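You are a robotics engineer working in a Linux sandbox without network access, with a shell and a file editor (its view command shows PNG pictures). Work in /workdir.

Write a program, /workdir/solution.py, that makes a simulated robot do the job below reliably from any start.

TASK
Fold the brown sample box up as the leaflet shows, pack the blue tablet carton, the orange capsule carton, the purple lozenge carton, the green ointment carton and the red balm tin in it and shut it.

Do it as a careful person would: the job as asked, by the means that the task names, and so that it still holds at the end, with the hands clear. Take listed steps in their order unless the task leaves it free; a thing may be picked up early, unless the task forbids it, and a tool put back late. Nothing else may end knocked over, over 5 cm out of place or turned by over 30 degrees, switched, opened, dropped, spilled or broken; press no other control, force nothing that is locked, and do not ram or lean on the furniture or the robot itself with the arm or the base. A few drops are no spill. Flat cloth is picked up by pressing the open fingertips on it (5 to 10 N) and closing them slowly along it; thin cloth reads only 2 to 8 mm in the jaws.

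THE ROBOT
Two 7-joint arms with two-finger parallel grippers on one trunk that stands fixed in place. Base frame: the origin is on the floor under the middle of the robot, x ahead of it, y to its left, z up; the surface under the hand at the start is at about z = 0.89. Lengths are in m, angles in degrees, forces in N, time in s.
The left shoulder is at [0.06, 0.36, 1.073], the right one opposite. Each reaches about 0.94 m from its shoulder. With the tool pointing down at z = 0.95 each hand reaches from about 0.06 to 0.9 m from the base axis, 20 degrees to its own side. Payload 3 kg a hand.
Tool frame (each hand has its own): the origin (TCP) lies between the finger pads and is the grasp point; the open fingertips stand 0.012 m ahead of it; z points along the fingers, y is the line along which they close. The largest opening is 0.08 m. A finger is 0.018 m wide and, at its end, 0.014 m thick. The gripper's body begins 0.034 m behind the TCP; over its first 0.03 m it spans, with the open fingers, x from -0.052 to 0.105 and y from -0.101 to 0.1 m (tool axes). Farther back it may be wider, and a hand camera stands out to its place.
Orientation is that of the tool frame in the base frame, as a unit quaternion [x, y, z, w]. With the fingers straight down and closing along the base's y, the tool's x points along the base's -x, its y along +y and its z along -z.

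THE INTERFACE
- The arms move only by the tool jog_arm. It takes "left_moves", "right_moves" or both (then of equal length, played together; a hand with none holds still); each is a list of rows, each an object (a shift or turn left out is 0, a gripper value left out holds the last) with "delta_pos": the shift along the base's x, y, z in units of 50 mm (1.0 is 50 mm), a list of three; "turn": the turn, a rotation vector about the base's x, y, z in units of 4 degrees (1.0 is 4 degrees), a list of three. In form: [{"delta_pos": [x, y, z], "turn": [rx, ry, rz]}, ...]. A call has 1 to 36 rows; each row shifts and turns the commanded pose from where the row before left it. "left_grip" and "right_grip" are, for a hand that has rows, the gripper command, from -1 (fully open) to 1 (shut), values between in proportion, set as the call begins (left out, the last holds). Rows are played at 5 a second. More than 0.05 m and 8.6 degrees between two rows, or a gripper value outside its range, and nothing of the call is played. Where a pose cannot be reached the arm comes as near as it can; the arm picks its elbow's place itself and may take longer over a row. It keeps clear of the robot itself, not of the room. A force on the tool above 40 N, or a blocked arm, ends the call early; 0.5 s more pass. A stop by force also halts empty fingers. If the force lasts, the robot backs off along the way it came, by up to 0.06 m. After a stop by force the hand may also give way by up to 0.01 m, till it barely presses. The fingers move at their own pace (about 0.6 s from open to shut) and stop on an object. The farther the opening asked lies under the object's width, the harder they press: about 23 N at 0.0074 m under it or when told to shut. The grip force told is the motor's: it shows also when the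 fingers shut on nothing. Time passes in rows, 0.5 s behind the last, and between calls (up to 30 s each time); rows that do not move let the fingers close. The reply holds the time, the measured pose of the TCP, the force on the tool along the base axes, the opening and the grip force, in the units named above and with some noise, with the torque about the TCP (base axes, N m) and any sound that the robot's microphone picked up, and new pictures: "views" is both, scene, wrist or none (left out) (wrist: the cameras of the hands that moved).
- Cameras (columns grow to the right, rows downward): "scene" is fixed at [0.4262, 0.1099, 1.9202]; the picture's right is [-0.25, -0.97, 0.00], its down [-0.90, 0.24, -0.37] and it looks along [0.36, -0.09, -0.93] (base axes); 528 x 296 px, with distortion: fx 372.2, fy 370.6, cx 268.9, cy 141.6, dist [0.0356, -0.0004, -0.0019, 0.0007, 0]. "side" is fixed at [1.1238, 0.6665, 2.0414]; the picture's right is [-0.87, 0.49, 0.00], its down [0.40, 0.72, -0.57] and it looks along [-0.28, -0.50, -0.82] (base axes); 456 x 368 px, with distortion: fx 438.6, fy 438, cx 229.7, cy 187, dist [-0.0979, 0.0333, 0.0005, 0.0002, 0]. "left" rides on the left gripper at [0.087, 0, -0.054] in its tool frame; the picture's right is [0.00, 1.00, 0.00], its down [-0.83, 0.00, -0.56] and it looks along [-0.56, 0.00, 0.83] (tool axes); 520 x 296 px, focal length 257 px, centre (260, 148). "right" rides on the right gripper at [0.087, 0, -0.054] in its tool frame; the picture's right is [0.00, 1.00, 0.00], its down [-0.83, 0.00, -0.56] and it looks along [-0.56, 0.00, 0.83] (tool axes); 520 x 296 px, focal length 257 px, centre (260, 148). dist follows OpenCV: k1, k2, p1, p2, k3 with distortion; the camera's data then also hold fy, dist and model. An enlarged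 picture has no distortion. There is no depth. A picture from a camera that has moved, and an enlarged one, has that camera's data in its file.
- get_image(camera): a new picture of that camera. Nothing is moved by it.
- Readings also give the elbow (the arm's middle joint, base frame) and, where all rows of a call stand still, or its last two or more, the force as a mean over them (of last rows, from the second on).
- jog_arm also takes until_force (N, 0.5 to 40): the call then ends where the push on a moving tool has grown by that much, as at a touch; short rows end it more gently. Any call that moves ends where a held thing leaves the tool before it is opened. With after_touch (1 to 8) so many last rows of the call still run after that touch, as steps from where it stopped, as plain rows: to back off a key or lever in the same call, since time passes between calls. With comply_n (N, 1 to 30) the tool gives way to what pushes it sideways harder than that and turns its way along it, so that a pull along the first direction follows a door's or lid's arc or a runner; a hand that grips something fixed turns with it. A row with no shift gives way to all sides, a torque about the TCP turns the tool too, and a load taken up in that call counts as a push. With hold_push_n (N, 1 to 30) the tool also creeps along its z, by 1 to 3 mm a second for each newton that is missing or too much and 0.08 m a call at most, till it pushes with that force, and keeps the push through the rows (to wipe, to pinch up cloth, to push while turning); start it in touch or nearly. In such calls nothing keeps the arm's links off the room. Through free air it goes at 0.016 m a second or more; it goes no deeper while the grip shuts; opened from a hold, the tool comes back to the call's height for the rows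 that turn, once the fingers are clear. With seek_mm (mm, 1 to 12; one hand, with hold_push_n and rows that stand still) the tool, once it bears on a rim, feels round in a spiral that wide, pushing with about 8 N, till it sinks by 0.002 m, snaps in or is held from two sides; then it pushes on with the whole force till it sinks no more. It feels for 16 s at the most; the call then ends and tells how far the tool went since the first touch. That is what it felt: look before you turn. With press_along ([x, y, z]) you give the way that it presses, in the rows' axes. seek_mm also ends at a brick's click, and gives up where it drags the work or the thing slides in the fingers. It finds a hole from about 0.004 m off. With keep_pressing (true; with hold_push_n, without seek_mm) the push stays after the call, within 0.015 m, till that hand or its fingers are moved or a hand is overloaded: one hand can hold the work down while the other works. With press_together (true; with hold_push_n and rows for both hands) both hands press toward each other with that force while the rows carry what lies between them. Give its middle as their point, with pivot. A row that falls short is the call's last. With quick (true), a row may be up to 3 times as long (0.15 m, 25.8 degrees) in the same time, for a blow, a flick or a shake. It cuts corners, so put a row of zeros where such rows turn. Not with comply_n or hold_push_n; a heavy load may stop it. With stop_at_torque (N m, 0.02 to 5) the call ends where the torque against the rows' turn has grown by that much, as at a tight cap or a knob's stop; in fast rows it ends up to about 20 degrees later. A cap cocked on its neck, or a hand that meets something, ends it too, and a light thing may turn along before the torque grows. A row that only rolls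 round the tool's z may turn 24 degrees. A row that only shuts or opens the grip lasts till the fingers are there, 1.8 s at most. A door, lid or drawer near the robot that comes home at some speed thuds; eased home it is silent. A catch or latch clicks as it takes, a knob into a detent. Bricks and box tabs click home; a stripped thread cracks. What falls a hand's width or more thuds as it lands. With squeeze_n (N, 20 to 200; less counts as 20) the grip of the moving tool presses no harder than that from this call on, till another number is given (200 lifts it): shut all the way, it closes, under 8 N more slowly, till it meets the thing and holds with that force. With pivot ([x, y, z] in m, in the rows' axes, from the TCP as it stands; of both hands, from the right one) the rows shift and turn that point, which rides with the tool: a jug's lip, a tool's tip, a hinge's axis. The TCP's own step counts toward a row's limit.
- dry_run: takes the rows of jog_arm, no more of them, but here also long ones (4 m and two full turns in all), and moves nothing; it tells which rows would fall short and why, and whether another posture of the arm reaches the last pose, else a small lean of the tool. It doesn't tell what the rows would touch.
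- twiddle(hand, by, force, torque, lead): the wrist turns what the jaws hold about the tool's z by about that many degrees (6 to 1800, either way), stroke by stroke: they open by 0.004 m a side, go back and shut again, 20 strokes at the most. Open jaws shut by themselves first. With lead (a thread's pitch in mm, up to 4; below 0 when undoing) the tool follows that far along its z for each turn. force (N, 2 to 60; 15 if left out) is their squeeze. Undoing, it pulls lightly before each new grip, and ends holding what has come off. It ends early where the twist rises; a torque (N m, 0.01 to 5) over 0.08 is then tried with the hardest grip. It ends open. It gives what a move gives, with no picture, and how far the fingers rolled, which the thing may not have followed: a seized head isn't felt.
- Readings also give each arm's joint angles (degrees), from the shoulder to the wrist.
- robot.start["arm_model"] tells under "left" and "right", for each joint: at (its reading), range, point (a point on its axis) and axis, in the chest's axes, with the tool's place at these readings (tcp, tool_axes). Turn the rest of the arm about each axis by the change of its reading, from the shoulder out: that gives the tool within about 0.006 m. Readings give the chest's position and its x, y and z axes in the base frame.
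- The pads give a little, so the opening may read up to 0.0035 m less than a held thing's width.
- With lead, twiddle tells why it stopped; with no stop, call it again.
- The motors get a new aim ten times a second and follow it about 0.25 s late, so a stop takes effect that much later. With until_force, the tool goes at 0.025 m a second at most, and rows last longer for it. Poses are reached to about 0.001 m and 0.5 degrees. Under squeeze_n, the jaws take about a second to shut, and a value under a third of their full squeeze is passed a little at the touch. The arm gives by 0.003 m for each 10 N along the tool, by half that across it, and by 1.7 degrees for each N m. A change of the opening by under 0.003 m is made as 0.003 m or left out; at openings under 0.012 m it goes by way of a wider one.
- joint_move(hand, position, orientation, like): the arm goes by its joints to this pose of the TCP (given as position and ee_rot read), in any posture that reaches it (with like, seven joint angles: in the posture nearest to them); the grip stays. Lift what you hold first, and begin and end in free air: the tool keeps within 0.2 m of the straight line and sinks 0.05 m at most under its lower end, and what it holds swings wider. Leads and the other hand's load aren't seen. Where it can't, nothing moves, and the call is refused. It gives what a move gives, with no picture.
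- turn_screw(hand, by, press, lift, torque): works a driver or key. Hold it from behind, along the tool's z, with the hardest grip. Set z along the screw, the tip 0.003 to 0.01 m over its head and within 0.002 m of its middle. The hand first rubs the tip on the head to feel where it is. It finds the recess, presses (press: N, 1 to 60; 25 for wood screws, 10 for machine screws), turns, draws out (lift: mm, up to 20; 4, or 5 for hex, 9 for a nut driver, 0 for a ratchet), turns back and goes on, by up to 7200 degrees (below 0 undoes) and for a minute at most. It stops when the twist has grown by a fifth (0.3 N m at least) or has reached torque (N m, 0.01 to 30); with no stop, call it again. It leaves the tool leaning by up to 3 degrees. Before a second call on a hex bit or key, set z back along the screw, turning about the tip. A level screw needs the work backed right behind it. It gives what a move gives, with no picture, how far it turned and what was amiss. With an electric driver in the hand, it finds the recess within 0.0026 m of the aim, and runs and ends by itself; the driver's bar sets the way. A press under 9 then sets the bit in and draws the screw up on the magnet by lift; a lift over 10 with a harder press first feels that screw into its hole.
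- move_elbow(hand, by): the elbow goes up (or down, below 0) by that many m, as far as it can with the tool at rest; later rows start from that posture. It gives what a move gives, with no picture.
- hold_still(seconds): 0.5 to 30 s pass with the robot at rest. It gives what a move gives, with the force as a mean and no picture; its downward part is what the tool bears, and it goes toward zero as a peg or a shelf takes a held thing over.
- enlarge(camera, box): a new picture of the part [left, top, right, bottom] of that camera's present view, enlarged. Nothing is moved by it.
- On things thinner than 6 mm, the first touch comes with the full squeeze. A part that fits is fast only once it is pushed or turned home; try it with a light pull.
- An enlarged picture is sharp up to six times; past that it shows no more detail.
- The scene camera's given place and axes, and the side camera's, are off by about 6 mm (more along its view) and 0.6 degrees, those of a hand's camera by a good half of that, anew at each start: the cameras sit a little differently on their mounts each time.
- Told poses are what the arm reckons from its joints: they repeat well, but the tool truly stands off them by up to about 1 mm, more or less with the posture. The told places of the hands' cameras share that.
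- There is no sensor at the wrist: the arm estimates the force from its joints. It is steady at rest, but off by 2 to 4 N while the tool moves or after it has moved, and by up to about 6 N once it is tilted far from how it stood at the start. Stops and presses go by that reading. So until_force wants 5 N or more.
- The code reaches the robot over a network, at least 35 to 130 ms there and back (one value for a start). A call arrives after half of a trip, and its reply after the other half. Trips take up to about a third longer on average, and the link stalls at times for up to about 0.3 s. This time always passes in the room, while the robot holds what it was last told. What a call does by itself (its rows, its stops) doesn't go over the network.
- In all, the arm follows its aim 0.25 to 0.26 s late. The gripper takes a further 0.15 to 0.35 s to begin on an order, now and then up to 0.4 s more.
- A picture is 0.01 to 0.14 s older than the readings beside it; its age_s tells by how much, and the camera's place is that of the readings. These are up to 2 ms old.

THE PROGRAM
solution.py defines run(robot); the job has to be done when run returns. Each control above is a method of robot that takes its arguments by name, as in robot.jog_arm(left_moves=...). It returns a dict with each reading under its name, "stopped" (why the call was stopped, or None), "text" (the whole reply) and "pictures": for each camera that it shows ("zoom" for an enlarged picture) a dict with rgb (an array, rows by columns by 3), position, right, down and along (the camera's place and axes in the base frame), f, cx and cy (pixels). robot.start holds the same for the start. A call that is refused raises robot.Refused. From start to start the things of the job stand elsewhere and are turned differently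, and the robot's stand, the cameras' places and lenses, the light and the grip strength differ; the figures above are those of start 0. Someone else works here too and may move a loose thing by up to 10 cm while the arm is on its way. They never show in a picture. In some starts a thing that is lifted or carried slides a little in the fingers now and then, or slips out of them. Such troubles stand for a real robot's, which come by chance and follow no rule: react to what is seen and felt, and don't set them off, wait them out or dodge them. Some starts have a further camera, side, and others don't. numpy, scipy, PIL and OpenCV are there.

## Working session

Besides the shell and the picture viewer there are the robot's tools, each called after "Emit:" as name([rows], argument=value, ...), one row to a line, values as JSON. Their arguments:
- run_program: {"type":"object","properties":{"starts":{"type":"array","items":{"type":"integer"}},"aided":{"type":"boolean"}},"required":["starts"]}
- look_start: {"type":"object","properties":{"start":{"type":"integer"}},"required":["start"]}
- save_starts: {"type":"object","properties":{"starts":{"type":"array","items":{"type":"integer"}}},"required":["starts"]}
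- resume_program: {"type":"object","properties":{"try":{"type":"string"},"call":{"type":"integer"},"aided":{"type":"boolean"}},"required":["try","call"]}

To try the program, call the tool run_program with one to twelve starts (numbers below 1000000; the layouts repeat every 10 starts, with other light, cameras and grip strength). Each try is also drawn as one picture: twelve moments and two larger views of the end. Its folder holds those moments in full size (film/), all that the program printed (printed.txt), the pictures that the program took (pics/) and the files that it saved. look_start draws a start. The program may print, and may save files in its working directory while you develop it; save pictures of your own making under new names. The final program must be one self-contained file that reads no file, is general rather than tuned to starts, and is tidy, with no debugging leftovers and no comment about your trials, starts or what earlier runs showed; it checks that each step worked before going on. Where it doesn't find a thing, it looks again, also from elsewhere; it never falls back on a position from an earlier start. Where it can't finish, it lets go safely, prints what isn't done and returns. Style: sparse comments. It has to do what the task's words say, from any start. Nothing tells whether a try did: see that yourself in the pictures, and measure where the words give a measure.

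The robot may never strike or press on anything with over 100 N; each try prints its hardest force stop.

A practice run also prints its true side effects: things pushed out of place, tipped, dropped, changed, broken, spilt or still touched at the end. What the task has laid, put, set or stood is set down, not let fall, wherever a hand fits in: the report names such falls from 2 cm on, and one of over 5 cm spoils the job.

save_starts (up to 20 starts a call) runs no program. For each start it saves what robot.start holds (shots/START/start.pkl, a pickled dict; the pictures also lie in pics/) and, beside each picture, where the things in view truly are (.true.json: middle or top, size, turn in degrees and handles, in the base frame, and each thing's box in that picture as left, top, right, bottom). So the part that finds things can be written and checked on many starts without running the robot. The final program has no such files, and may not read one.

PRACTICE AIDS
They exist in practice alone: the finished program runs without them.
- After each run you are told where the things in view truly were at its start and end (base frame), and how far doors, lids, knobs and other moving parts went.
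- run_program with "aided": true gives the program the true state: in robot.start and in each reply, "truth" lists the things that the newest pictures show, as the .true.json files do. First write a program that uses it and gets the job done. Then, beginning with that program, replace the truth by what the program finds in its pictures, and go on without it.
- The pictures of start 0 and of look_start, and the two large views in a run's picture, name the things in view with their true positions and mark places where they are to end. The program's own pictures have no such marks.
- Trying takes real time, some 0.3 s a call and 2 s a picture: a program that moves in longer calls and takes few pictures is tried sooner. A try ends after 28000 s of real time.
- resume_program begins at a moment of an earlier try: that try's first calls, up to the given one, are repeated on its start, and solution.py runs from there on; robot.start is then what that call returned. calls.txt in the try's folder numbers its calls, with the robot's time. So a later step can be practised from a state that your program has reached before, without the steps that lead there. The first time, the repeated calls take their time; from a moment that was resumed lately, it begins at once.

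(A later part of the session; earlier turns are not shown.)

```bash
cd /workdir && cat src/20_sight.py
```

```text
# ------------------------------------------------------------------ pictures

# Middle hue, its tolerance and the least saturation.
COLOURS = {'brown': (35, 19, 0.14), 'blue': (220, 20, 0.10), 'orange': (23, 8.5, 0.19),
           'purple': (265, 22, 0.09), 'green': (138, 35, 0.08), 'red': (3, 12, 0.17)}


def contours(mask, gap):
    mask = cv2.morphologyEx(mask.astype(np.uint8), cv2.MORPH_CLOSE, cv2.getStructuringElement(cv2.MORPH_ELLIPSE, (gap, gap)))
    return cv2.findContours(mask, cv2.RETR_EXTERNAL, cv2.CHAIN_APPROX_NONE)[0]


def solid(mask):
    return cv2.drawContours(np.zeros(mask.shape, np.uint8), contours(mask, 9), -1, 1, -1)


def edge_distance(mask):
    """Pixels to the mask's edge, below 0 inside."""
    return cv2.distanceTransform(1 - mask, cv2.DIST_L2, 5) - cv2.distanceTransform(mask, cv2.DIST_L2, 5) + mask - 0.5


def read(image, pixels, outside=0):
    return ndimage.map_coordinates(image, pixels.T[::-1], order=1, cval=outside, output=float)


def prism(outline, low, high, first=0):
    """Corners and faces (top, bottom, then the sides) of an upright prism."""
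    outline = np.array(outline, float)
    if cv2.contourArea(outline.astype(np.float32), True) < 0:
        outline = outline[::-1]
    n = len(outline)
    corners = np.array([[*p, w] for w in (high, low) for p in outline])
    faces = [range(n), range(2 * n - 1, n - 1, -1)] + [(i, i + n, (i + 1) % n + n, (i + 1) % n) for i in range(n)]
    return corners, [np.array(face) + first for face in faces]


class Camera:
    """A hand's camera, with its white balance and the error of its mount (mm and degrees)."""

    def __init__(self):
        self.white = None
        self.error = np.zeros(6)

    def balanced(self, rgb):
        if self.white is None:
            pixels = rgb[::3, ::3].reshape(-1, 3) + 1.0
            pixels = pixels[pixels.sum(1) > 0.5 * np.percentile(pixels.sum(1), 90)]
            tint = pixels / pixels.mean(1, keepdims=True)
            warmth = tint[:, 0] - tint[:, 2]
            self.white = np.median(tint[warmth < np.percentile(warmth, 10) + 0.1], 0)
        return (rgb / self.white / 255).astype(np.float32)


class View:
    """A picture from a hand's camera, at twice its size."""

    def __init__(self, camera, picture, opening):
        self.camera = camera
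        self.position = np.array(picture['position'])
        self.axes = np.column_stack([picture[k] for k in ('right', 'down', 'along')])
        self.f, self.centre = 2 * picture['f'], 2 * np.array([picture['cx'], picture['cy']]) - 0.5
        self.image = cv2.GaussianBlur(cv2.resize(camera.balanced(picture['rgb']), None, fx=2, fy=2), (0, 0), 1.2)
        self.hue, saturation, self.value = cv2.split(cv2.cvtColor(self.image, cv2.COLOR_RGB2HSV))
        self.saturation = saturation * self.value / (self.value + 0.15)
        rows, columns = np.indices(self.hue.shape)
        self.valid = np.zeros(self.hue.shape, np.uint8)
        self.valid[6:-6, 6:-6] = ((rows < 420) | (abs(columns - self.centre[0]) < 2.3 * opening - 28))[6:-6, 6:-6]

    def mask(self, colour, strictness=1):
        hue, tolerance, least = COLOURS[colour]
        return solid((abs((self.hue - hue + 180) % 360 - 180) < tolerance) & (self.saturation > least * strictness))

    def frame(self, error=None):
        error = self.camera.error if error is None else error
        return self.position + self.axes @ error[:3] / 1000, self.axes @ Rotation.from_rotvec(error[3:], degrees=True).as_matrix()

    def project(self, points, error=None):
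        position, axes = self.frame(error)
        d = (points - position) @ axes
        return self.centre + self.f * d[:, :2] / np.maximum(d[:, 2:], 0.01)

    def on_plane(self, pixels, height):
        position, axes = self.frame()
        rays = np.column_stack([(pixels - self.centre) / self.f, np.ones(len(pixels))]) @ axes.T
        return position + rays * (TABLE + height / 1000 - position[2]) / np.minimum(rays[:, 2:], -0.05)


def facing(faces, pixels):
    return [face for face in faces if cv2.contourArea(pixels[face].astype(np.float32), True) < 0]


def draw(faces, pixels, shape):
    mask = np.zeros(shape, np.uint8)
    for face in facing(faces, pixels):
        cv2.fillPoly(mask, [np.round(pixels[face] * 8).astype(np.int32)], 1, shift=3)
    return solid(mask)


def outline(faces, pixels, view):
    """Points on the model's silhouette, as weights of its corners, and how far off its edge each is."""
    edges = np.array(sorted({tuple(sorted(edge)) for face in facing(faces, pixels) for edge in zip(face, np.roll(face, 1))}))
    counts = np.minimum(np.linalg.norm(pixels[edges[:, 0]] - pixels[edges[:, 1]], axis=1) // 8, 150).astype(int)
    a, b = np.repeat(edges, counts, 0).T
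    f = np.concatenate([(np.arange(n) + 0.5) / n for n in counts])
    points = pixels[a] + (pixels[b] - pixels[a]) * f[:, None]
    depth = read(edge_distance(draw(faces, pixels, view.valid.shape)), points)
    keep = np.flatnonzero((depth > -2) & (read(view.valid, points) > 0.99))
    weights = np.zeros((len(keep), len(pixels)))
    weights[range(len(keep)), a[keep]] = 1 - f[keep]
    weights[range(len(keep)), b[keep]] = f[keep]
    return weights, depth[keep]


def fit(views, masks, faces, project, guess, spread, scales=(24, 16, 10, 6, 4, 3, 2, 2)):
    """Lay a model's silhouette on the masks' edges. Gives its parameters and the misses in pixels."""
    distances = [edge_distance(mask) for mask in masks]
    guess, spread = np.append(guess, 0.0), np.append(spread, 1.0)
    free, p = np.flatnonzero(spread), guess.copy()

    def misses(q):
        return np.concatenate([read(distance, weights @ pixels, 99) - depth - q[-1] for distance, pixels, (weights, depth)
                               in zip(distances, project(q[:-1]), outlines)])

    for scale in scales:
        outlines = [outline(faces, pixels, view) for view, pixels in zip(views, project(p[:-1]))]
        for _ in range(2):
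            miss = misses(p)
            steps = np.diag(spread)[free] * 0.02
            slope = np.array([misses(p + step) - miss for step in steps]) / 0.02
            weight = 0.25 / (1 + (miss / scale) ** 2) ** 2 * (abs(slope).max(0, initial=0) < 1000)
            p[free] -= spread[free] * np.linalg.solve((slope * weight) @ slope.T + np.eye(len(free)),
                                                      (slope * weight) @ miss + (p - guess)[free] / spread[free])
    return p[:-1], misses(p)


def agreement(miss):
    return np.sum(abs(miss) < 3) / max(len(miss), 20)


# ------------------------------------------------------------------ the box

HALF_U, HALF_V, WALL = 96.5, 74.0, 47.0


def blank():
    """Each panel's parent, its outward direction and distance to its hinge, and its outline when flat."""
    def mirrored(*half):
        return list(half) + [(-u, v) for u, v in half[::-1]]

    panels = {'base': (None, V, 0, mirrored((96.5, -74), (96.5, 74))),
              'front': ('base', -V, 74, mirrored((96.5, -74), (96.5, -121))),
              'top': ('front', -V, 121, mirrored((94.3, -121), (94.3, -128))),
              'inner': ('top', -V, 128, mirrored((92, -128), (92, -172), (69, -172), (67, -175), (36, -175), (34, -172))),
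              'back': ('base', V, 74, mirrored((96.5, 74), (96.5, 121))),
              'lid': ('back', V, 121, mirrored((92.9, 121), (92.9, 259))),
              'flap': ('lid', V, 259, mirrored((87.4, 259), (75.4, 298)))}
    side = (96.5, -70.5), (143, -70.5), (143, 70.5), (96.5, 70.5)
    wing = (92, 125), (104, 132), (115, 142.7), (125, 158.8), (130.8, 170.6), (130.8, 237.3), (92, 252.8)
    for s, name in ((-1, 'near'), (1, 'far')):
        panels[name + ' side'] = 'base', s * U, 96.5, [(s * u, v) for u, v in side]
        panels[name + ' wing'] = 'lid', s * U, 92, [(s * u, v) for u, v in wing]
        for e, end, tip in ((-1, 'front', 129.7), (1, 'back', 125)):
            ear = (99, 70.5), (141.2, 70.5), (141.2, tip - 19.7), (131.4, tip), (99, tip)
            panels[f'{name} {end} ear'] = name + ' side', e * V, 70.5, [(s * u, e * v) for u, v in ear]
    return panels


class Box(Place):
    """Where the box lies and how far each panel is folded."""

    PANELS = blank()
    FLAT, FACES = {}, []
    for name, panel in PANELS.items():
        FLAT[name], faces = prism(panel[3], 0, 3, sum(map(len, FLAT.values())))
        FACES += faces

    def __init__(self, x, y, yaw, angles=()):
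        super().__init__(x, y, yaw)
        self.angles = {**dict.fromkeys(self.PANELS, 0.0), **dict(angles)}

    def at(self, place):
        return Box(*place.origin[:2], place.yaw, self.angles)

    def lid(self):
        return self.angles['back'] + self.angles['lid']

    def walled(self):
        return self.angles['front'] > 0

    def holds(self, place):
        return self.walled() and all(abs(self.local(place.origin)[:2]) < (HALF_U, HALF_V))

    def hides(self, points, eye):
        """Which points lie behind one of the three standing walls; all in the box frame."""
        def zone(p):
            u, v = abs(p[..., 0]), p[..., 1]
            return np.where(v > HALF_V, 0, 1 * ((u < 98) & (v > -76)) + ((u < 95) & (v > -66)))

        above = points + (eye - points) * np.maximum(49 - points[..., 2:], 0) / (eye[2] - points[..., 2:])
        return (zone(points) != zone(above)) & self.walled()

    def edges(self):
        corners = self.corners()
        return np.vstack([np.linspace(corners[face], corners[np.roll(face, 1)], 30).reshape(-1, 3) for face in self.FACES])

    def corners(self):
        frames = {None: (np.eye(3), np.zeros(3))}
        for name, (parent, out, distance, _) in self.PANELS.items():
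            R, shift = frames[parent]
            tilt = np.outer(W, out) - np.outer(out, W)
            Q = np.eye(3) + sin(self.angles[name]) * tilt + (1 - cos(self.angles[name])) * tilt @ tilt
            hinge = distance * out + 1.5 * W
            frames[name] = R @ Q, shift + R @ (hinge - Q @ hinge)
        return self.point(np.vstack([flat @ frames[name][0].T + frames[name][1] for name, flat in self.FLAT.items()]))

    def searched(self, views, reach=0.14):
        """The best match on a coarse map of the table, within reach of this place."""
        cell, half, n = 0.005, 66, 66 + int(reach / 0.005)
        grid = np.array([(x, y, 0) for y in range(-n, n + 1) for x in range(-n, n + 1)]) * cell + self.origin
        maps = [read((2.0 * view.mask('brown') - 1) * view.valid, view.project(grid)).reshape(2 * n + 1, -1).astype(np.float32)
                for view in views]
        found = []
        for yaw in self.yaw + np.arange(-44, 45, 4):
            corners, score = Box(*self.origin[:2], yaw, self.angles).corners(), 0
            for view, seen in zip(views, maps):
                shadow = (view.on_plane(view.project(corners), 0) - self.origin)[:, :2] / cell + half
                stencil = np.zeros((2 * half + 1,) * 2, np.float32)
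                for face in self.FACES:
                    cv2.fillPoly(stencil, [np.round(shadow[face]).astype(np.int32)], 1)
                score = score + cv2.matchTemplate(seen, stencil, cv2.TM_CCORR)
            _, best, _, where = cv2.minMaxLoc(score)
            found.append((best, *(self.origin[:2] + (np.array(where) - n + half) * cell), yaw))
        return Box(*max(found)[1:], self.angles)

    def fitted(self, views, hinges=(), cameras=()):
        """The place, those hinges and those cameras' errors, refined. Also gives the share of the edge that agrees."""
        def unpack(p):
            return Box(*p[:3], {**self.angles, **dict(zip(hinges, p[3:]))}), dict(zip(cameras, p[3 + len(hinges):].reshape(-1, 6)))

        def project(p):
            box, errors = unpack(p)
            corners = box.corners()
            return [view.project(corners, errors.get(view.camera)) for view in views]

        p, miss = fit(views, [view.mask('brown') for view in views], self.FACES, project,
                      [*self.origin[:2], self.yaw, *(self.angles[name] for name in hinges)] + [0] * 6 * len(cameras),
                      [0.02, 0.02, 5] + [4] * len(hinges) + [3, 3, 5, 0.4, 0.4, 0.4] * len(cameras))
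        box, errors = unpack(p)
        for camera, error in errors.items():
            camera.error = error
        return box, agreement(miss)

    def scanned(self, views, hinge):
        """With that hinge at the angle that explains the pictures best, or left as it is if they don't tell."""
        masks = [view.mask('brown') for view in views]

        def wrong(box):
            corners = box.corners()
            return sum(np.count_nonzero((draw(self.FACES, view.project(corners), mask.shape) ^ mask) & view.valid)
                       for view, mask in zip(views, masks))

        others = [Box(*self.origin[:2], self.yaw, {**self.angles, hinge: angle}) for angle in range(0, 121, 8)]
        return min([self] + others, key=lambda box: wrong(box) + 150 * (box is not self))

    def overhang(self, view):
        """For points along the expected silhouette, how many mm of card lie beyond them."""
        corners = self.corners()
        pixels = view.project(corners)
        weights, _ = outline(self.FACES, pixels, view)
        depth = (weights @ corners - view.position) @ view.axes[:, 2]
        return -read(edge_distance(view.mask('brown')), weights @ pixels) * depth * 1000 / view.f
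```

```bash
cd /workdir && cat src/30_samples.py src/40_look.py
```

```text
# ------------------------------------------------------------------ the samples

SMALL = 16, 10, 6, 4, 3, 2


def skin(size):
    """Points spread over a carton or a tin, and their normals."""
    points, normals = [], []
    for axis, sign in itertools.product(range(3), (-1, 1)):
        lines = [[sign * s / 2] if i == axis else ((np.arange(s // 5) + 0.5) / (s // 5) - 0.5) * s for i, s in enumerate(size)]
        points += itertools.product(*lines)
        normals += [sign * np.eye(3)[axis]] * (len(points) - len(normals))
    points, normals = np.array(points), np.array(normals)
    if size[0] != size[1]:
        return points, normals
    rim = normals[:, 2] == 0
    normals[rim] = [unit(p * (1, 1, 0)) for p in points[rim]]
    points[rim, :2] = normals[rim, :2] * size[0] / 2
    keep = np.hypot(*points.T[:2]) < size[0] / 2 + 0.1
    return points[keep], normals[keep]


class Sample:
    """It is lowered into the box at the first spot, set down at the second and pushed to the third."""

    def __init__(self, name, size, hand, slack, *spots):
        self.name, self.size, self.hand, self.slack = name, np.array(size, float), hand, slack
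        self.spots = [np.array([*spot, 3.0]) for spot in spots]
        self.colour, self.round = name.split()[0], size[0] == size[1]
        self.heading = 0 if hand == 'left' else -90
        self.seen = self.upset = False
        self.lay(None, 4)
        a, b, height = self.size / (2, 2, 1)
        if self.round:
            self.corners, self.faces = prism([(a * cos(t), b * sin(t)) for t in range(0, 360, 20)], 0, height)
        else:
            # Only a band of a carton's top is coloured.
            corners, faces = prism([(-a, -b), (a, -b), (a, b), (-a, b)], 0, height)
            self.corners = np.vstack([corners, [(-a, -0.2 * b, height), (a, -0.2 * b, height)]])
            self.faces = [np.array([8, 9, 2, 3])] + faces[3:]
        self.skin, self.normals = skin(self.size)

    def lay(self, place, level, pitch=0, on_side=False):
        self.place, self.level, self.pitch = place, level, pitch
        self.lying = self.size[[0, 2, 1]] if on_side else self.size

    def handy(self, x, y, yaw):
        """Of its two ends, the one that suits its hand's wrist."""
        middle = 30 if self.hand == 'left' else -90
        return Place(x, y, (yaw - middle + 90) % 180 + middle - 90)

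    def tall(self):
        return self.lying[0] * abs(sin(self.pitch)) + self.lying[2] * cos(self.pitch)

    def points(self):
        return self.place.point(self.skin * self.lying / self.size @ turn(V, self.pitch) + (self.level + self.tall() / 2) * W)

    def patches(self, view, mask):
        """Middle and direction of each patch of its colour that is about its size."""
        length, width, height = self.size
        pieces = [contour[:, 0] for contour in contours(mask, 31) if len(contour) > 25]
        pieces = sorted(pieces, key=len)[-5:]
        # Glare may cut a patch in two.
        for pixels in pieces + [np.vstack(pair) for pair in itertools.combinations(pieces, 2)]:
            points = view.on_plane(pixels, self.level + (0 if self.round else height - 2))[:, :2] * 1000
            middle, sides, yaw = cv2.minAreaRect(points.astype(np.float32))
            if len(pixels) > 50 and 0.6 * length < max(sides) < length + 45 and 8 < min(sides) < width + 35:
                if self.round:
                    away = unit(middle - view.position[:2] * 1000)
                    middle = middle + away * (width / 2 + min((points - middle) @ away))
                yield *np.divide(middle, 1000), yaw + 90 * (sides[0] < sides[1])

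    def lettering(self, view, place):
        """How plainly dark print shows where the white stripe should be."""
        length, width, height = self.size
        line = [(u, v * width, self.level + height) for v in (-0.34, -0.3, -0.26) for u in np.linspace(-0.2, 0.2, 40) * length]
        pixels = view.project(place.point(line))
        value = read(view.value * (view.saturation < 0.12), pixels).reshape(3, -1)
        return np.mean(ndimage.grey_closing(value, (1, 13)) - value) / view.value.mean() * np.mean(value > 0) ** 2

    def centred(self, view, place):
        """Moved along its length to where both ends of the top lie on steps in colour."""
        length, width, height = self.size
        along = np.arange(-length / 2 - 14, length / 2 + 14.1, 0.5)
        steps = 0
        for v in (-0.45, -0.16, -0.04, 0.45):
            pixels = view.project(place.point([(u, v * width, self.level + height) for u in along]))
            colours = np.array([read(channel, pixels, np.nan) for channel in cv2.split(view.image)])
            steps = steps + np.linalg.norm(ndimage.gaussian_filter1d(np.log(colours + 0.1), 1.6, order=1), axis=0) ** 0.7
        both = steps[:57] * steps[-57:]
        shift = 0 if np.isnan(both[18:39]).any() else np.nanargmax(both) / 2 - 14
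        return Place(*place.point(shift * U)[:2], place.yaw)

    def label(self, view, place):
        """How plainly a pale disc in a red rim shows near that place, and where."""
        u, v = np.mgrid[-44:44.1:0.5, -44:44.1:0.5]
        pixels = view.project(place.point(np.column_stack([u.ravel(), v.ravel(), np.full(u.size, self.level + self.size[2])])))
        red, green, _ = (read(channel, pixels).reshape(u.shape) for channel in cv2.split(view.image))
        redness = np.clip((red - green) / (red + green + 0.1), 0, 0.25).astype(np.float32)
        radius = np.hypot(u, v)[40:-40, 40:-40] / self.size[0] * 2
        rim, disc = abs(radius - 0.96) < 0.04, abs(radius - 0.82) < 0.06
        match = cv2.matchTemplate(redness, (rim / rim.sum() - disc / disc.sum()).astype(np.float32), cv2.TM_CCORR)
        _, best, _, (j, i) = cv2.minMaxLoc(match)
        return best, Place(*place.point([i / 2 - 20, j / 2 - 20, 0])[:2], place.yaw)

    def sightings(self, view):
        """A score, about 1 at best, and a place for each way that it might lie."""
        def project(p):
            return [view.project(Place(*p).point(self.corners + self.level * W))]

        for mask in (view.mask(self.colour), view.mask(self.colour, 2.3)):
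            for x, y, yaw in self.patches(view, mask):
                if self.round:
                    p, miss = fit([view], [mask], self.faces, project, [x, y, self.heading], [0.01, 0.01, 0], SMALL)
                    contrast, place = self.label(view, Place(*p))
                    yield 0.2 + 0.5 * agreement(miss / 2) + 5 * contrast, place if contrast > 0.04 else Place(*p)
                    continue
                # Sides that lie in shadow are missing from the mask.
                for faces, turned in itertools.product((self.faces, self.faces[:1]), (yaw, yaw + 180)):
                    p, miss = fit([view], [mask], faces, project, [x, y, turned], [0.01, 0.01, 10], SMALL)
                    place = self.centred(view, Place(*p))
                    yield agreement(miss) + 3 * min(self.lettering(view, place), 0.1) - 0.2, self.handy(*place.origin[:2], place.yaw)

    def posed(self, views, box):
        """The middle and the axes, tilted or not, that best explain its colour in the views; in the box frame."""
        masks = [cv2.GaussianBlur((2.0 * view.mask(self.colour) - 1) * view.valid, (0, 0), 2) for view in views]
        coloured = np.where(self.round | (abs(self.normals[:, 0]) + (self.normals[:, 2] < 0) > 0), 1,
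                            np.where(self.normals[:, 2] > 0, self.skin[:, 1] > -0.1 * self.size[1], 0.2))

        def seen(view, mask, points):
            hidden = box.hides(points, box.local(view.frame()[0]))
            return read(mask, view.project(box.point(points).reshape(-1, 3))).reshape(hidden.shape) * ~hidden

        def scores(middles, axes):
            points = middles[:, None] + self.skin @ axes.transpose(0, 2, 1)
            total = 0
            for view, mask in zip(views, masks):
                rays = box.local(view.frame()[0]) - middles
                area = np.maximum((rays[:, None] @ axes)[:, 0] @ self.normals.T, 0) / np.linalg.norm(rays, axis=1)[:, None] ** 3
                total = total + (area * coloured * seen(view, mask, points)).sum(1) * rays[:, 2] ** 2 / len(views)
            return total * 25 / self.size[0] / self.size[1] - 0.03 * np.maximum(-points[..., 2].min(1), 0)

        grid = box.local(self.place.origin) + np.mgrid[-120:121:4, -120:121:4, 8:60:4].transpose(1, 2, 3, 0)
        votes = ndimage.uniform_filter(sum(seen(view, mask, grid) for view, mask in zip(views, masks)), (7, 7, 3))
        starts = itertools.product((0, 45, 90, 135, 180, 225, 270, 315), (-45, 0, 45), (0, 90, 180, 270))
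        axes = Rotation.from_euler('ZYX', list(starts), degrees=True).as_matrix()
        middles = np.tile(grid.reshape(-1, 3)[votes.argmax()], (len(axes), 1))
        random = np.random.default_rng(0)
        for spread, keep in zip(np.geomspace(8, 0.4, 28), np.geomspace(len(axes), 4, 28).astype(int)):
            steps = random.normal(0, spread, (len(axes), 24, 6)) * (np.arange(24) > 0)[:, None]
            middles = (middles[:, None] + steps[..., :3]).reshape(-1, 3)
            axes = Rotation.from_rotvec(2 * steps[..., 3:].reshape(-1, 3), degrees=True).as_matrix() @ np.repeat(axes, 24, 0)
            score = scores(middles, axes)
            best = score.reshape(-1, 24).argmax(1) + np.arange(0, len(score), 24)
            best = best[np.argsort(-score[best])[:keep]]
            middles, axes = middles[best], axes[best]
        return score[best[0]], middles[0], axes[0]

    def settle(self, box, middle, axes):
        """Note that pose as a heading and a pitch about whichever of its axes lies most level."""
        if self.round:
            across = unit(np.cross(W, axes[:, 2]) + 1e-6 * U)
            along, on_side = np.cross(across, axes[:, 2]), False
        else:
            on_side = abs(axes[2, 1]) > abs(axes[2, 2]) + 0.2
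            along, across = axes[:, 0], axes[:, 2 if on_side else 1]
        place = self.handy(*box.point(middle)[:2], box.yaw + np.degrees(np.arctan2(-across[0], across[1])))
        pitch = np.degrees(np.arctan(along[2] / (along @ box.axes.T @ place.axes[:, 0])))
        self.lay(place, 0, pitch * (abs(pitch) > 9), on_side)
        level = middle[2] - self.tall() / 2
        self.level = level if level > 9 else 3 if box.holds(place) else np.clip(level, 0, 4)
        self.upset = axes[2, 2] < cos(14) or level > 9


class Grip:
    """A way to hold a sample: the hand's heading and lean, and where its fingertips are."""

    def __init__(self, item, lean, turned, part, play):
        length, width, _ = item.lying
        self.place, self.level, self.lean = item.handy(*item.place.origin[:2], item.place.yaw + turned), item.level, lean
        self.width = length if turned else width
        self.gap = min(self.width + play, 80)
        self.offset = part * length * cos(item.pitch)
        self.bite = max(item.tall() / 2 - part * length * sin(item.pitch) - 1.5 + min(item.level, 4) / 2, item.tall() - 40)
        self.plain = not (lean or part or item.pitch or turned and not item.round)

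    def pose(self, place, level, lean=0):
        tips = np.array([-self.offset, 0, level + self.bite + 8 * abs(sin(lean))])
        return place.tip(tips, aim(sin(lean) * U - cos(lean) * W, U))

    def short(self, by):
        """The pose that many mm short of taking the sample."""
        p, R = self.pose(self.place, self.level, self.lean)
        return p - R[:, 2] * by / 1000, R

    def hits(self, points, short):
        """How many of those points the fingers, the hand's body or its camera would meet."""
        p, R = self.short(short)
        x, y, z = ((points - p) @ R * 1000).T
        fingers = (abs(x) < 11) & (abs(y) < self.gap / 2 + 15) & (z < 13)
        body = ((abs(x) < 34) & (abs(y) < 102) | (abs(x - 60) < 47) & (abs(y) < 25)) & (z < -33)
        return np.count_nonzero(fingers | body)


def samples():
    return [Sample('blue tablet carton', (72, 42, 19), 'right', (5, 6), (-36, 18), (-42, 18), (-62, 30)),
            Sample('orange capsule carton', (72, 42, 19), 'right', (5, 6), (8, 18), (3, 18), (-17, 30)),
            Sample('purple lozenge carton', (66, 38, 18), 'left', (8, 8), (46, -10), (46, 6), (46, 45)),
            Sample('green ointment carton', (95, 27, 20), 'left', (8, 7), (22, -28), (22, -28), (-28, -37)),
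            Sample('red balm tin', (47, 47, 19), 'right', (12, 16), (49, -6), (49, -6), (49, -6))]


# ------------------------------------------------------------------ looking

SHIFTS = 0 * U, 0 * U, 40 * U + 70 * V, -20 * U - 70 * V
FARTHEST = {'left': 1.1, 'right': 0.92}
SEARCH = {'left': [(0.93, 0.22), (0.75, 0.48), (0.78, 0.2), (0.8, 0.0), (0.93, 0.4)],
          'right': [(0.73, -0.32), (0.66, -0.3), (0.7, -0.05), (0.85, -0.25), (0.72, -0.5)]}


def leaning(hand, lean, camera=1):
    """Fingers tilted toward the box from the hand's own side, closing along u, camera on top (1) or below (-1)."""
    return aim(-SIDE[hand] * sin(lean) * V - cos(lean) * W, -SIDE[hand] * camera * V)


class Looking:
    """Keeps track of the box and the samples with the hands' cameras."""

    def __init__(self, robot):
        self.rig = Rig(robot)
        self.cameras = {hand: Camera() for hand in HANDS}
        self.box = Box(0.68, 0, 0)
        self.views = []

    def view(self, hand):
        return View(self.cameras[hand], self.rig.robot.get_image(camera=hand)['pictures'][hand], self.rig.opening(hand))

    def views_from(self, poses):
        self.rig.travel(poses, dict.fromkeys(poses, 80), self.clearance(160))
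        return [self.view(hand) for hand in poses]

    def clearance(self, least=100):
        """Heights to travel at; only the left hand has the lid in its way."""
        return {'left': max((self.box.corners()[:, 2].max() - TABLE) * 1000 + 55, least), 'right': least}

    def settle(self, box, hinges):
        folded = [name for name, angle in box.angles.items() if angle > 0 or name in hinges]
        for _ in range(2 if hinges else 1):
            for hinge in hinges:
                box = box.scanned(self.views, hinge)
            box, agreed = box.fitted(self.views, folded)
        return agreed, box

    def survey(self, shift):
        self.views = self.views_from({h: (np.minimum(self.box.point(shift + [0, 62 + 260 * SIDE[h], 230]), [0.74, 1, 2]),
                                          leaning(h, 58)) for h in HANDS})

    def look(self, *hinges):
        """Find the box from both its ends, and how far those hinges are folded."""
        for shift in SHIFTS:
            before = self.box
            self.survey(shift)
            agreed, box = self.settle(before, hinges)
            if agreed < 0.85:
                agreed, box = max((agreed, box), self.settle(before.searched(self.views).fitted(self.views)[0], hinges),
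                                  key=lambda found: found[0])
            if agreed > 0.55:
                self.box = box
            if agreed > 0.7 and box.near(before, 60, 25):
                for hand in HANDS:
                    self.rig.straighten(hand)
                return
        raise Trouble('the box is not to be seen in any shape that I know')

    def calibrate(self):
        """Work out how the cameras sit on their mounts, from four pictures of the flat blank."""
        for shift in SHIFTS:
            self.survey(shift)
            self.box, _ = self.box.searched(self.views).fitted(self.views)
            close = self.views_from({h: (np.minimum(self.box.point([-20, 62 + 170 * SIDE[h], 170]), [0.7, 1, 2]),
                                         aim(-W, -U)) for h in HANDS})
            self.box, agreed = self.box.fitted(self.views + close, cameras=list(self.cameras.values()))
            if agreed > 0.8:
                return
            for camera in self.cameras.values():
                camera.error = np.zeros(6)
        raise Trouble('the flat box is not to be seen')

    def confirm(self, *hands):
        beyond = np.concatenate([self.box.overhang(self.view(hand)) for hand in hands])
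        if len(beyond) > 20 and (np.mean(beyond > 7) > 0.25 or np.mean(abs(beyond) < 7) < 0.15):
            raise Trouble('the box is not where it was')

    def approach(self, poses, grips, clear=100):
        if not self.rig.travel(poses, grips, clear):
            raise Trouble('the box is out of reach')
        self.confirm(*poses)

    def sight(self, item, views, where=lambda place: True):
        """Tells whether the sample shows in those views, and notes its place."""
        found = [(score, place) for view in views for score, place in item.sightings(view)
                 if score > 0.5 and where(place) and place.origin[0] < FARTHEST[item.hand]]
        if not found:
            return False
        # In the box, a neighbour's white stripe can pass for its own.
        packed = item.place and self.box.holds(item.place)
        _, place = max(found, key=lambda found: found[0] + (0.15 if packed and found[1].near(item.place, 8, 360) else 0))
        level = 3 if self.box.holds(place) else 2 if item.place and not place.near(item.place, 25, 360) else item.level
        item.lay(place, level)
        item.seen, item.upset = True, False
        return True

    def find(self, item):
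        for x, y in ([item.place.origin[:2]] if item.place else []) + SEARCH[item.hand]:
            pose = np.array([np.clip(x - 0.14, 0.45, 0.78), y, TABLE + 0.235]), aim(sin(10) * U - cos(10) * W, -U)
            views = self.views_from({item.hand: pose})
            if self.sight(item, views):
                return views
        raise Trouble(f'the {item.name} is not to be seen')

    def inspect(self, item):
        """Look at a sample from three sides, since it may lie tilted or turned over."""
        for _ in range(3):
            before, views = item.place, []
            over = Place(np.clip(before.origin[0], 0.5, 0.78), before.origin[1], 0)
            height = self.clearance(215)[item.hand] - 75
            for yaw in (0, 120, 240):
                views += self.views_from({item.hand: over.tip(height * W, aim(-W, turn(W, yaw * SIDE[item.hand]) @ U))})
            score, *pose = item.posed(views, self.box)
            if score < 0.2:
                self.find(item)
                continue
            item.settle(self.box, *pose)
            if item.place.near(before, 70, 360):
                item.seen = True
                return
        raise Trouble(f'the {item.name} is not where it seems to be')

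    def back_off(self):
        """Open what is pinched and draw both hands back the way that their fingers point."""
        rig = self.rig
        for hand in HANDS:
            for _ in range(3):
                try:
                    if rig.opening(hand) > 1.5:
                        rig.move(hand, [rig.shifted(hand, 2 * W)] * 4, rig.opening(hand) + 10)
                    if rig.goal[hand][0][2] < TABLE + 0.2:
                        rig.move(hand, [rig.shifted(hand, 4 * W - 10 * rig.goal[hand][1][:, 2]),
                                        rig.shifted(hand, 15 * W - 70 * rig.goal[hand][1][:, 2])], step=10)
                    break
                except Trouble:
                    continue

    def repeat(self, step, done, *hinges, look=True, tries=4):
        """Do the step and look, until it has worked."""
        for _ in range(tries):
            if done():
                return
            try:
                step()
            except Trouble as trouble:
                print('Trying again:', trouble)
                self.back_off()
            if look:
                self.look(*hinges)
        if not done():
            raise Trouble(f'it did not work in {tries} tries')
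```

```bash
cd /workdir && cat src/aid.py dev/r6.py dev/b.sh dev/lg.sh dev/lg2.sh dev/sub.py; ls dev runs | head -150
```

```text
# ---------------------------------------------------------------- dev only
import sys as _sys, pickle as _pickle
np.set_printoptions(suppress=True,precision=4,linewidth=200)
_SH={'left side':'near side','right side':'far side','left front ear':'near front ear','right front ear':'far front ear','left back ear':'near back ear','right back ear':'far back ear','front wall':'front','wall top':'top','inner wall':'inner','back wall':'back','lid':'lid','lid flap':'flap','left lid wing':'near wing','right lid wing':'far wing'}
_ab=lambda k:''.join(w[0] for w in k.split()) if ' ' in k else k
PROBE=False; _J=[None]; _T={}; _F=open('log.txt','w',buffering=1); _print=print; _N=[0]; _ALL=[]
def L(*a): _print(*a,file=_F)
def print(*a): _print(*a); L('#####',*a)
def _who():
    f=_sys._getframe(2); out=[]
    while f and len(out)<2:
        n=f.f_code.co_name
        if n not in('g','survey','go','move','grip','travel','wait','view','<lambda>','<listcomp>','<dictcomp>','views_from','repeat','w'): out.append('%s:%d'%(n,f.f_lineno))
        f=f.f_back
    return '<'.join(out)
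class Ears:
    def __init__(s,r):
        s._r=r; s.start=dict(r.start); s.Refused=r.Refused; s.start.setdefault('arm_model',{h:{'point':[[0.06,0.36*SIDE[h],0]]} for h in HANDS})
    def __getattr__(s,n):
        f=getattr(s._r,n)
        def g(**k):
            o=f(**k); _N[0]+=1; box=_J[0].box
            t='%d t=%.0f %s'%(_N[0],o.get('clock',0),_who())
            if n=='get_image':
                T={x['name'].replace('brown sample box ',''):x for x in o.get('truth') or []}; _T.update(T); _ALL.append((_N[0],k['camera'],T))
                t+=' PIC '+k['camera']+' '+' '.join('%s=%.0f'%(_ab(_SH[x]),T[x]['now']) for x in _SH if x in T and abs(T[x]['now'])>1)
                if 'brown sample box' in T: b=T['brown sample box']; t+=' BOX %s %.0f'%(box.local(b['centre'])[:2].round(1),b['yaw']-box.yaw)+(' TILT %s'%b['tilt'] if b['tilt'] else '')
                for it in _J[0].samples:
                    if it.name in T: x=T[it.name]; t+=' %s%s%.0f'%(it.colour[:3],box.local(x['centre']).round().astype(int),x['yaw'])+('T%s'%x['tilt'] if x['tilt'] else '')
            else:
                for h in HANDS:
                    if n!='jog_arm' or h+'_moves' in k:
                        R=Rotation.from_quat(o[h+'_ee_rot']).as_matrix()
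                        t+=' | %s %s F%s o%.1f g%.0f'%(h[0].upper(),box.local(o[h+'_position']+0.012*R[:,2]).round(1),(np.array(o[h+'_contact_force'])@box.axes).round().astype(int),o[h+'_opening']*1000,o[h+'_grip_force'])
            if n=='jog_arm' and PROBE:
                a,b=(np.array(o[h+'_position']) for h in HANDS)
                if max(a[2],b[2])<1.03 and np.linalg.norm(a-b)<0.22:
                    for d in (-box.axes[:,1],unit((b-a)*[1,1,0])):
                        x=s._r.dry_run(left_moves=[{'delta_pos':(d*0.08).tolist()}]*7)['text']; _N[0]+=1
                        m=re.search(r'row (\d+): the arm would meet',x); t+=' M%s'%(int(m.group(1))*4-4 if m else '+')
            L(t)
            for l in o.get('text','').split('\n'):
                if n!='get_image' and l.strip() and not l.startswith(('left_','right_','clock','chest','truth','stops so far')) and 'joints allow' not in l and 'as was asked' not in l: L('   !',l[:250])
            return o
        return g
_init=Looking.__init__
def _i(s,r): _J[0]=s; _init(s,Ears(r))
Looking.__init__=_i
def _wrap(cls,name,after):
    f=getattr(cls,name)
    def w(s,*a,**k):
        r=f(s,*a,**k); after(s,r,*a); return r
    setattr(cls,name,w)
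def _looked(s,r,*a):
    b=_T.get('brown sample box')
    L('LOOK',s.box.origin[:2],'%.1f'%s.box.yaw,'true at',b and (s.box.local(b['centre'])[:2].round(1),round(b['yaw']-s.box.yaw,1)),' '.join('%s=%.0f'%(_ab(k),v) for k,v in s.box.angles.items() if abs(v)>1))
    _pickle.dump((_N[0],[*s.box.origin[:2],s.box.yaw],s.box.angles,{h:(c.white,c.error) for h,c in s.cameras.items()},[(it.place and [*it.place.origin[:2],it.place.yaw],it.level) for it in s.samples]),open('state_%04d.pkl'%_N[0],'wb'))
    _pickle.dump(_ALL,open('truth.pkl','wb'))
_wrap(Looking,'look',_looked)
_wrap(Looking,'calibrate',lambda s,r:(L('CAL',[(c.white.round(3),c.error.round(2)) for c in s.cameras.values()]),_looked(s,r)))
_wrap(Looking,'settle',lambda s,r,*a:L('   settle %.2f'%r[0]))
_wrap(Box,'overhang',lambda s,r,v:L('   overhang n=%d beyond=%.2f on=%.2f'%(len(r),np.mean(r>7) if len(r) else 0,np.mean(abs(r)<7) if len(r) else 0)))
def _seen(s,r,it,*a):
    t=_T.get(it.name)
    L('   SIGHT',it.colour,r,r and (it.place.origin[:2].round(3),round(it.place.yaw),it.level),r and t and ('true at',it.place.local(t['centre'])[:2].round(1),round((t['yaw']-it.place.yaw+90)%180-90)),_SC[:]); _SC.clear()
_wrap(Looking,'sight',_seen)
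def _posed(s,r,views,box):
    t=_T.get(s.name); sc,mid,ax=r
    L('   POSED',s.colour,'%.2f'%sc,mid.round(1),'x',ax[:,0].round(2),'z',ax[:,2].round(2),'TRUE',t and (box.local(t['centre']).round(1),round(t['yaw']-box.yaw),t['tilt']))
    _pickle.dump((_N[0],s.name,[*s.place.origin[:2],s.place.yaw],[*box.origin[:2],box.yaw],box.angles,{h:(c.white,c.error) for h,c in _J[0].cameras.items()},t),open('posed_%04d.pkl'%_N[0],'wb'))
_wrap(Sample,'posed',_posed)
_wrap(Sample,'settle',lambda s,r,*a:L('   LAID',s.colour,s.place.origin[:2].round(3),round(s.place.yaw),'level %.1f pitch %.0f'%(s.level,s.pitch),s.lying,'upset',s.upset))
_SC=[]; _sg=Sample.sightings
def _s(s,v):
    for r in _sg(s,v): _SC.append(round(float(r[0]),2)); yield r
Sample.sightings=_s
def restore(job,state):
    n,b,angles,cams,items=state; _N[0]=n
    job.box=Box(*b,angles)
    for h,(w,e) in cams.items(): job.cameras[h].white,job.cameras[h].error=np.array(w),np.array(e)
    for it,(p,l) in zip(job.samples,items): it.place,it.level=p and Place(*p),l
PROBE=False
_rng=[None]
def _R(s):
    if _rng[0] is None: _rng[0]=np.random.default_rng(int(abs(s.rig.robot.start['left_position'][0])*1e5))
    return _rng[0]
_carry=Packing.carry
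def _c(s,item,grip,start,end,lean=0):
    n=getattr(item,'_drops',0)
    if n<1+(_R(s).random()<0.3) and s.box.holds(end) and not s.box.holds(start):
        item._drops=n+1; u,v,_=item.spots[0]; half=item.size[0]/2
        d=_R(s).uniform(-half-8,half+8)
        at=[96+d,v,0] if item.hand=='left' else [u,-71+d,0]
        spot=Place(*s.box.point(at)[:2],end.yaw+_R(s).uniform(-8,8))
        _carry(s,item,grip,start,spot)
        L('##### FORCED drop',item.name,np.round(at))
        s.rig.grip(item.hand,grip.width+16)
        item.place=Place(*(spot.origin[:2]+_R(s).normal(0,0.02,2)),spot.yaw)
        raise Slipped('forced')
    _carry(s,item,grip,start,end,lean)
Packing.carry=_c
def _pack(self):
    for good, item in itertools.product((self.in_place, self.clear_of_lid), self.samples):
        self.bring(WORK)
        item.seen = False
        try:
            self.repeat(lambda: self.stow(item, good), lambda: self.stowed(item, good), tries=7 if good==self.in_place else 2)
            L('##### STOWED',item.name)
        except Trouble:
            print('GAVE UP',item.name,item.seen,self.box.holds(item.place))
Packing.pack=_pack
_wait=Rig.wait
def _w(s,seconds):
    f=_sys._getframe(1); j=_J[0]
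    _wait(s,seconds)
    if f.f_code.co_name=='tuck_lid_in' and seconds==5 and not hasattr(j,'_ab'):
        j._ab=1; r=_R(j).random()
        if r<0.35: raise Trouble('FORCED abort of the lid')
        if r<0.7:
            cup,ahead=f.f_locals['cupping'],f.f_locals['ahead']
            s.move('right',[f.f_locals['pinning'](-6)],step=4); s.move('right',[ahead(-150,90)],step=12)
            s.move('left',[cup(a) for a in range(152,181,2)],step=3); _wait(s,10)
            j.box.angles.update(back=88, lid=92, flap=88)
            s.grip('left',80); j.let_go('left')
            raise Trouble('FORCED lid with flap outside')
Rig.wait=_w
#!/bin/bash
# dev build: src/[0-9]*.py + aid + run file
cd /workdir; cat src/[0-9]*.py src/aid.py dev/$1 > solution.py; python3 -c "import ast;ast.parse(open('solution.py').read())"
#!/bin/bash
# lg.sh RUN from to : compact log
awk -v a=$2 -v b=$3 '/^[0-9]+ t=/{n=$1} n>=a&&n<=b' /workdir/runs/$1/log.txt | sed -E 's/<[a-z_]+:[0-9]+//; s/np.float64//g; s/array//g; s/ t=0 / /; s/\[ +/[/g; s/  +/ /g' | { if [ "$4" = i ]; then cat; else sed -E 's/ (blu|ora|pur|gre|red)\[[^]]*\]-?[0-9]+(T[0-9.]+)?//g'; fi; } | cut -c1-${5:-210}
#!/bin/bash
# lg2.sh RUN pattern nth before after [colours]
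n=$(grep -n "$2" /workdir/runs/$1/log.txt | sed -n "$3p" | cut -d: -f1)
sed -n "$((n>$4?n-$4:1)),$((n+$5))p" /workdir/runs/$1/log.txt | sed -E 's/<[a-z_]+:[0-9]+//; s/np.float64//g; s/array//g; s/\[ +/[/g; s/  +/ /g; s/ (nfe|ffe|nbe|fbe|front|top|inner|ns|fs|nw|fw|flap)=-?[0-9]+//g; s/ t=0 / /; s/approached as far as the arm can: //; s/\(the readings.*//; s/; the commanded.*//' | python3 -c "
import sys,re
keep='$6'
for l in sys.stdin:
    l=re.sub(r' (blu|ora|pur|gre|red)\[[^]]*\]-?[0-9]+(T[0-9.]+)?',lambda m:m.group(0) if m.group(1) in keep else '',l.rstrip())
    if 'settle 0' in l or 'settle 1' in l or 'overhang' in l and 'beyond=0.00' in l: continue
    print(l[:190])
"
def sub(p,pairs):
    s=open(p).read()
    for a,b in pairs:
        assert s.count(a)==1,(p,a,s.count(a))
        s=s.replace(a,b)
    open(p,'w').write(s)
dev:
50_fold_035.py
b.sh
e1.py
e2.py
e3.py
e4.py
e5.py
e6.py
e7.py
e8.py
kin.py
lg.sh
lg2.sh
lib.py
looks.py
m2.py
mk.sh
mock.py
mont.py
ortho.py
pn.py
posture.py
pr.sh
pv.py
r1.py
r2.py
r3.py
r4.py
r5.py
r6.py
reach.py
sheet.py
src_050
src_051
src_052
sub.py
t1.py
t2.py
t3.py
t4.py
t5.py
t6.py
t7.py
t8.py

runs:
002_start9
003_start9
004_start8
005_start9
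006_start9
007_start9
008_start8
009_start9
010_start4
011_start4
012_start4
013_start9
014_start4
015_start4
016_start4
017_start4
018_start4
019_start4
020_start4
021_start4
022_start4
023_start4
024_start4
025_start4
026_start4
027_start4
028_start4
029_start4
030_start4
031_start4
032_start4
033_start4
034_start4
035_start4
036_start4
037_start4
038_start10
038_start11
038_start12
038_start13
038_start14
038_start15
038_start16
038_start17
038_start18
038_start19
039_start23
039_start26
040_start26
041_start31
041_start33
041_start36
041_start37
041_start38
042_start33
043_start33
044_start33
045_start33
046_start33
047_start33
048_start33
049_start33
050_start33
051_start40
051_start41
051_start42
051_start43
051_start44
051_start45
051_start46
051_start47
052_start50
052_start51
052_start52
052_start53
052_start54
052_start55
052_start56
052_start57
052_start58
052_start59
053_start60
053_start61
053_start62
053_start63
053_start64
053_start65
053_start66
053_start67
053_start68
053_start69
```

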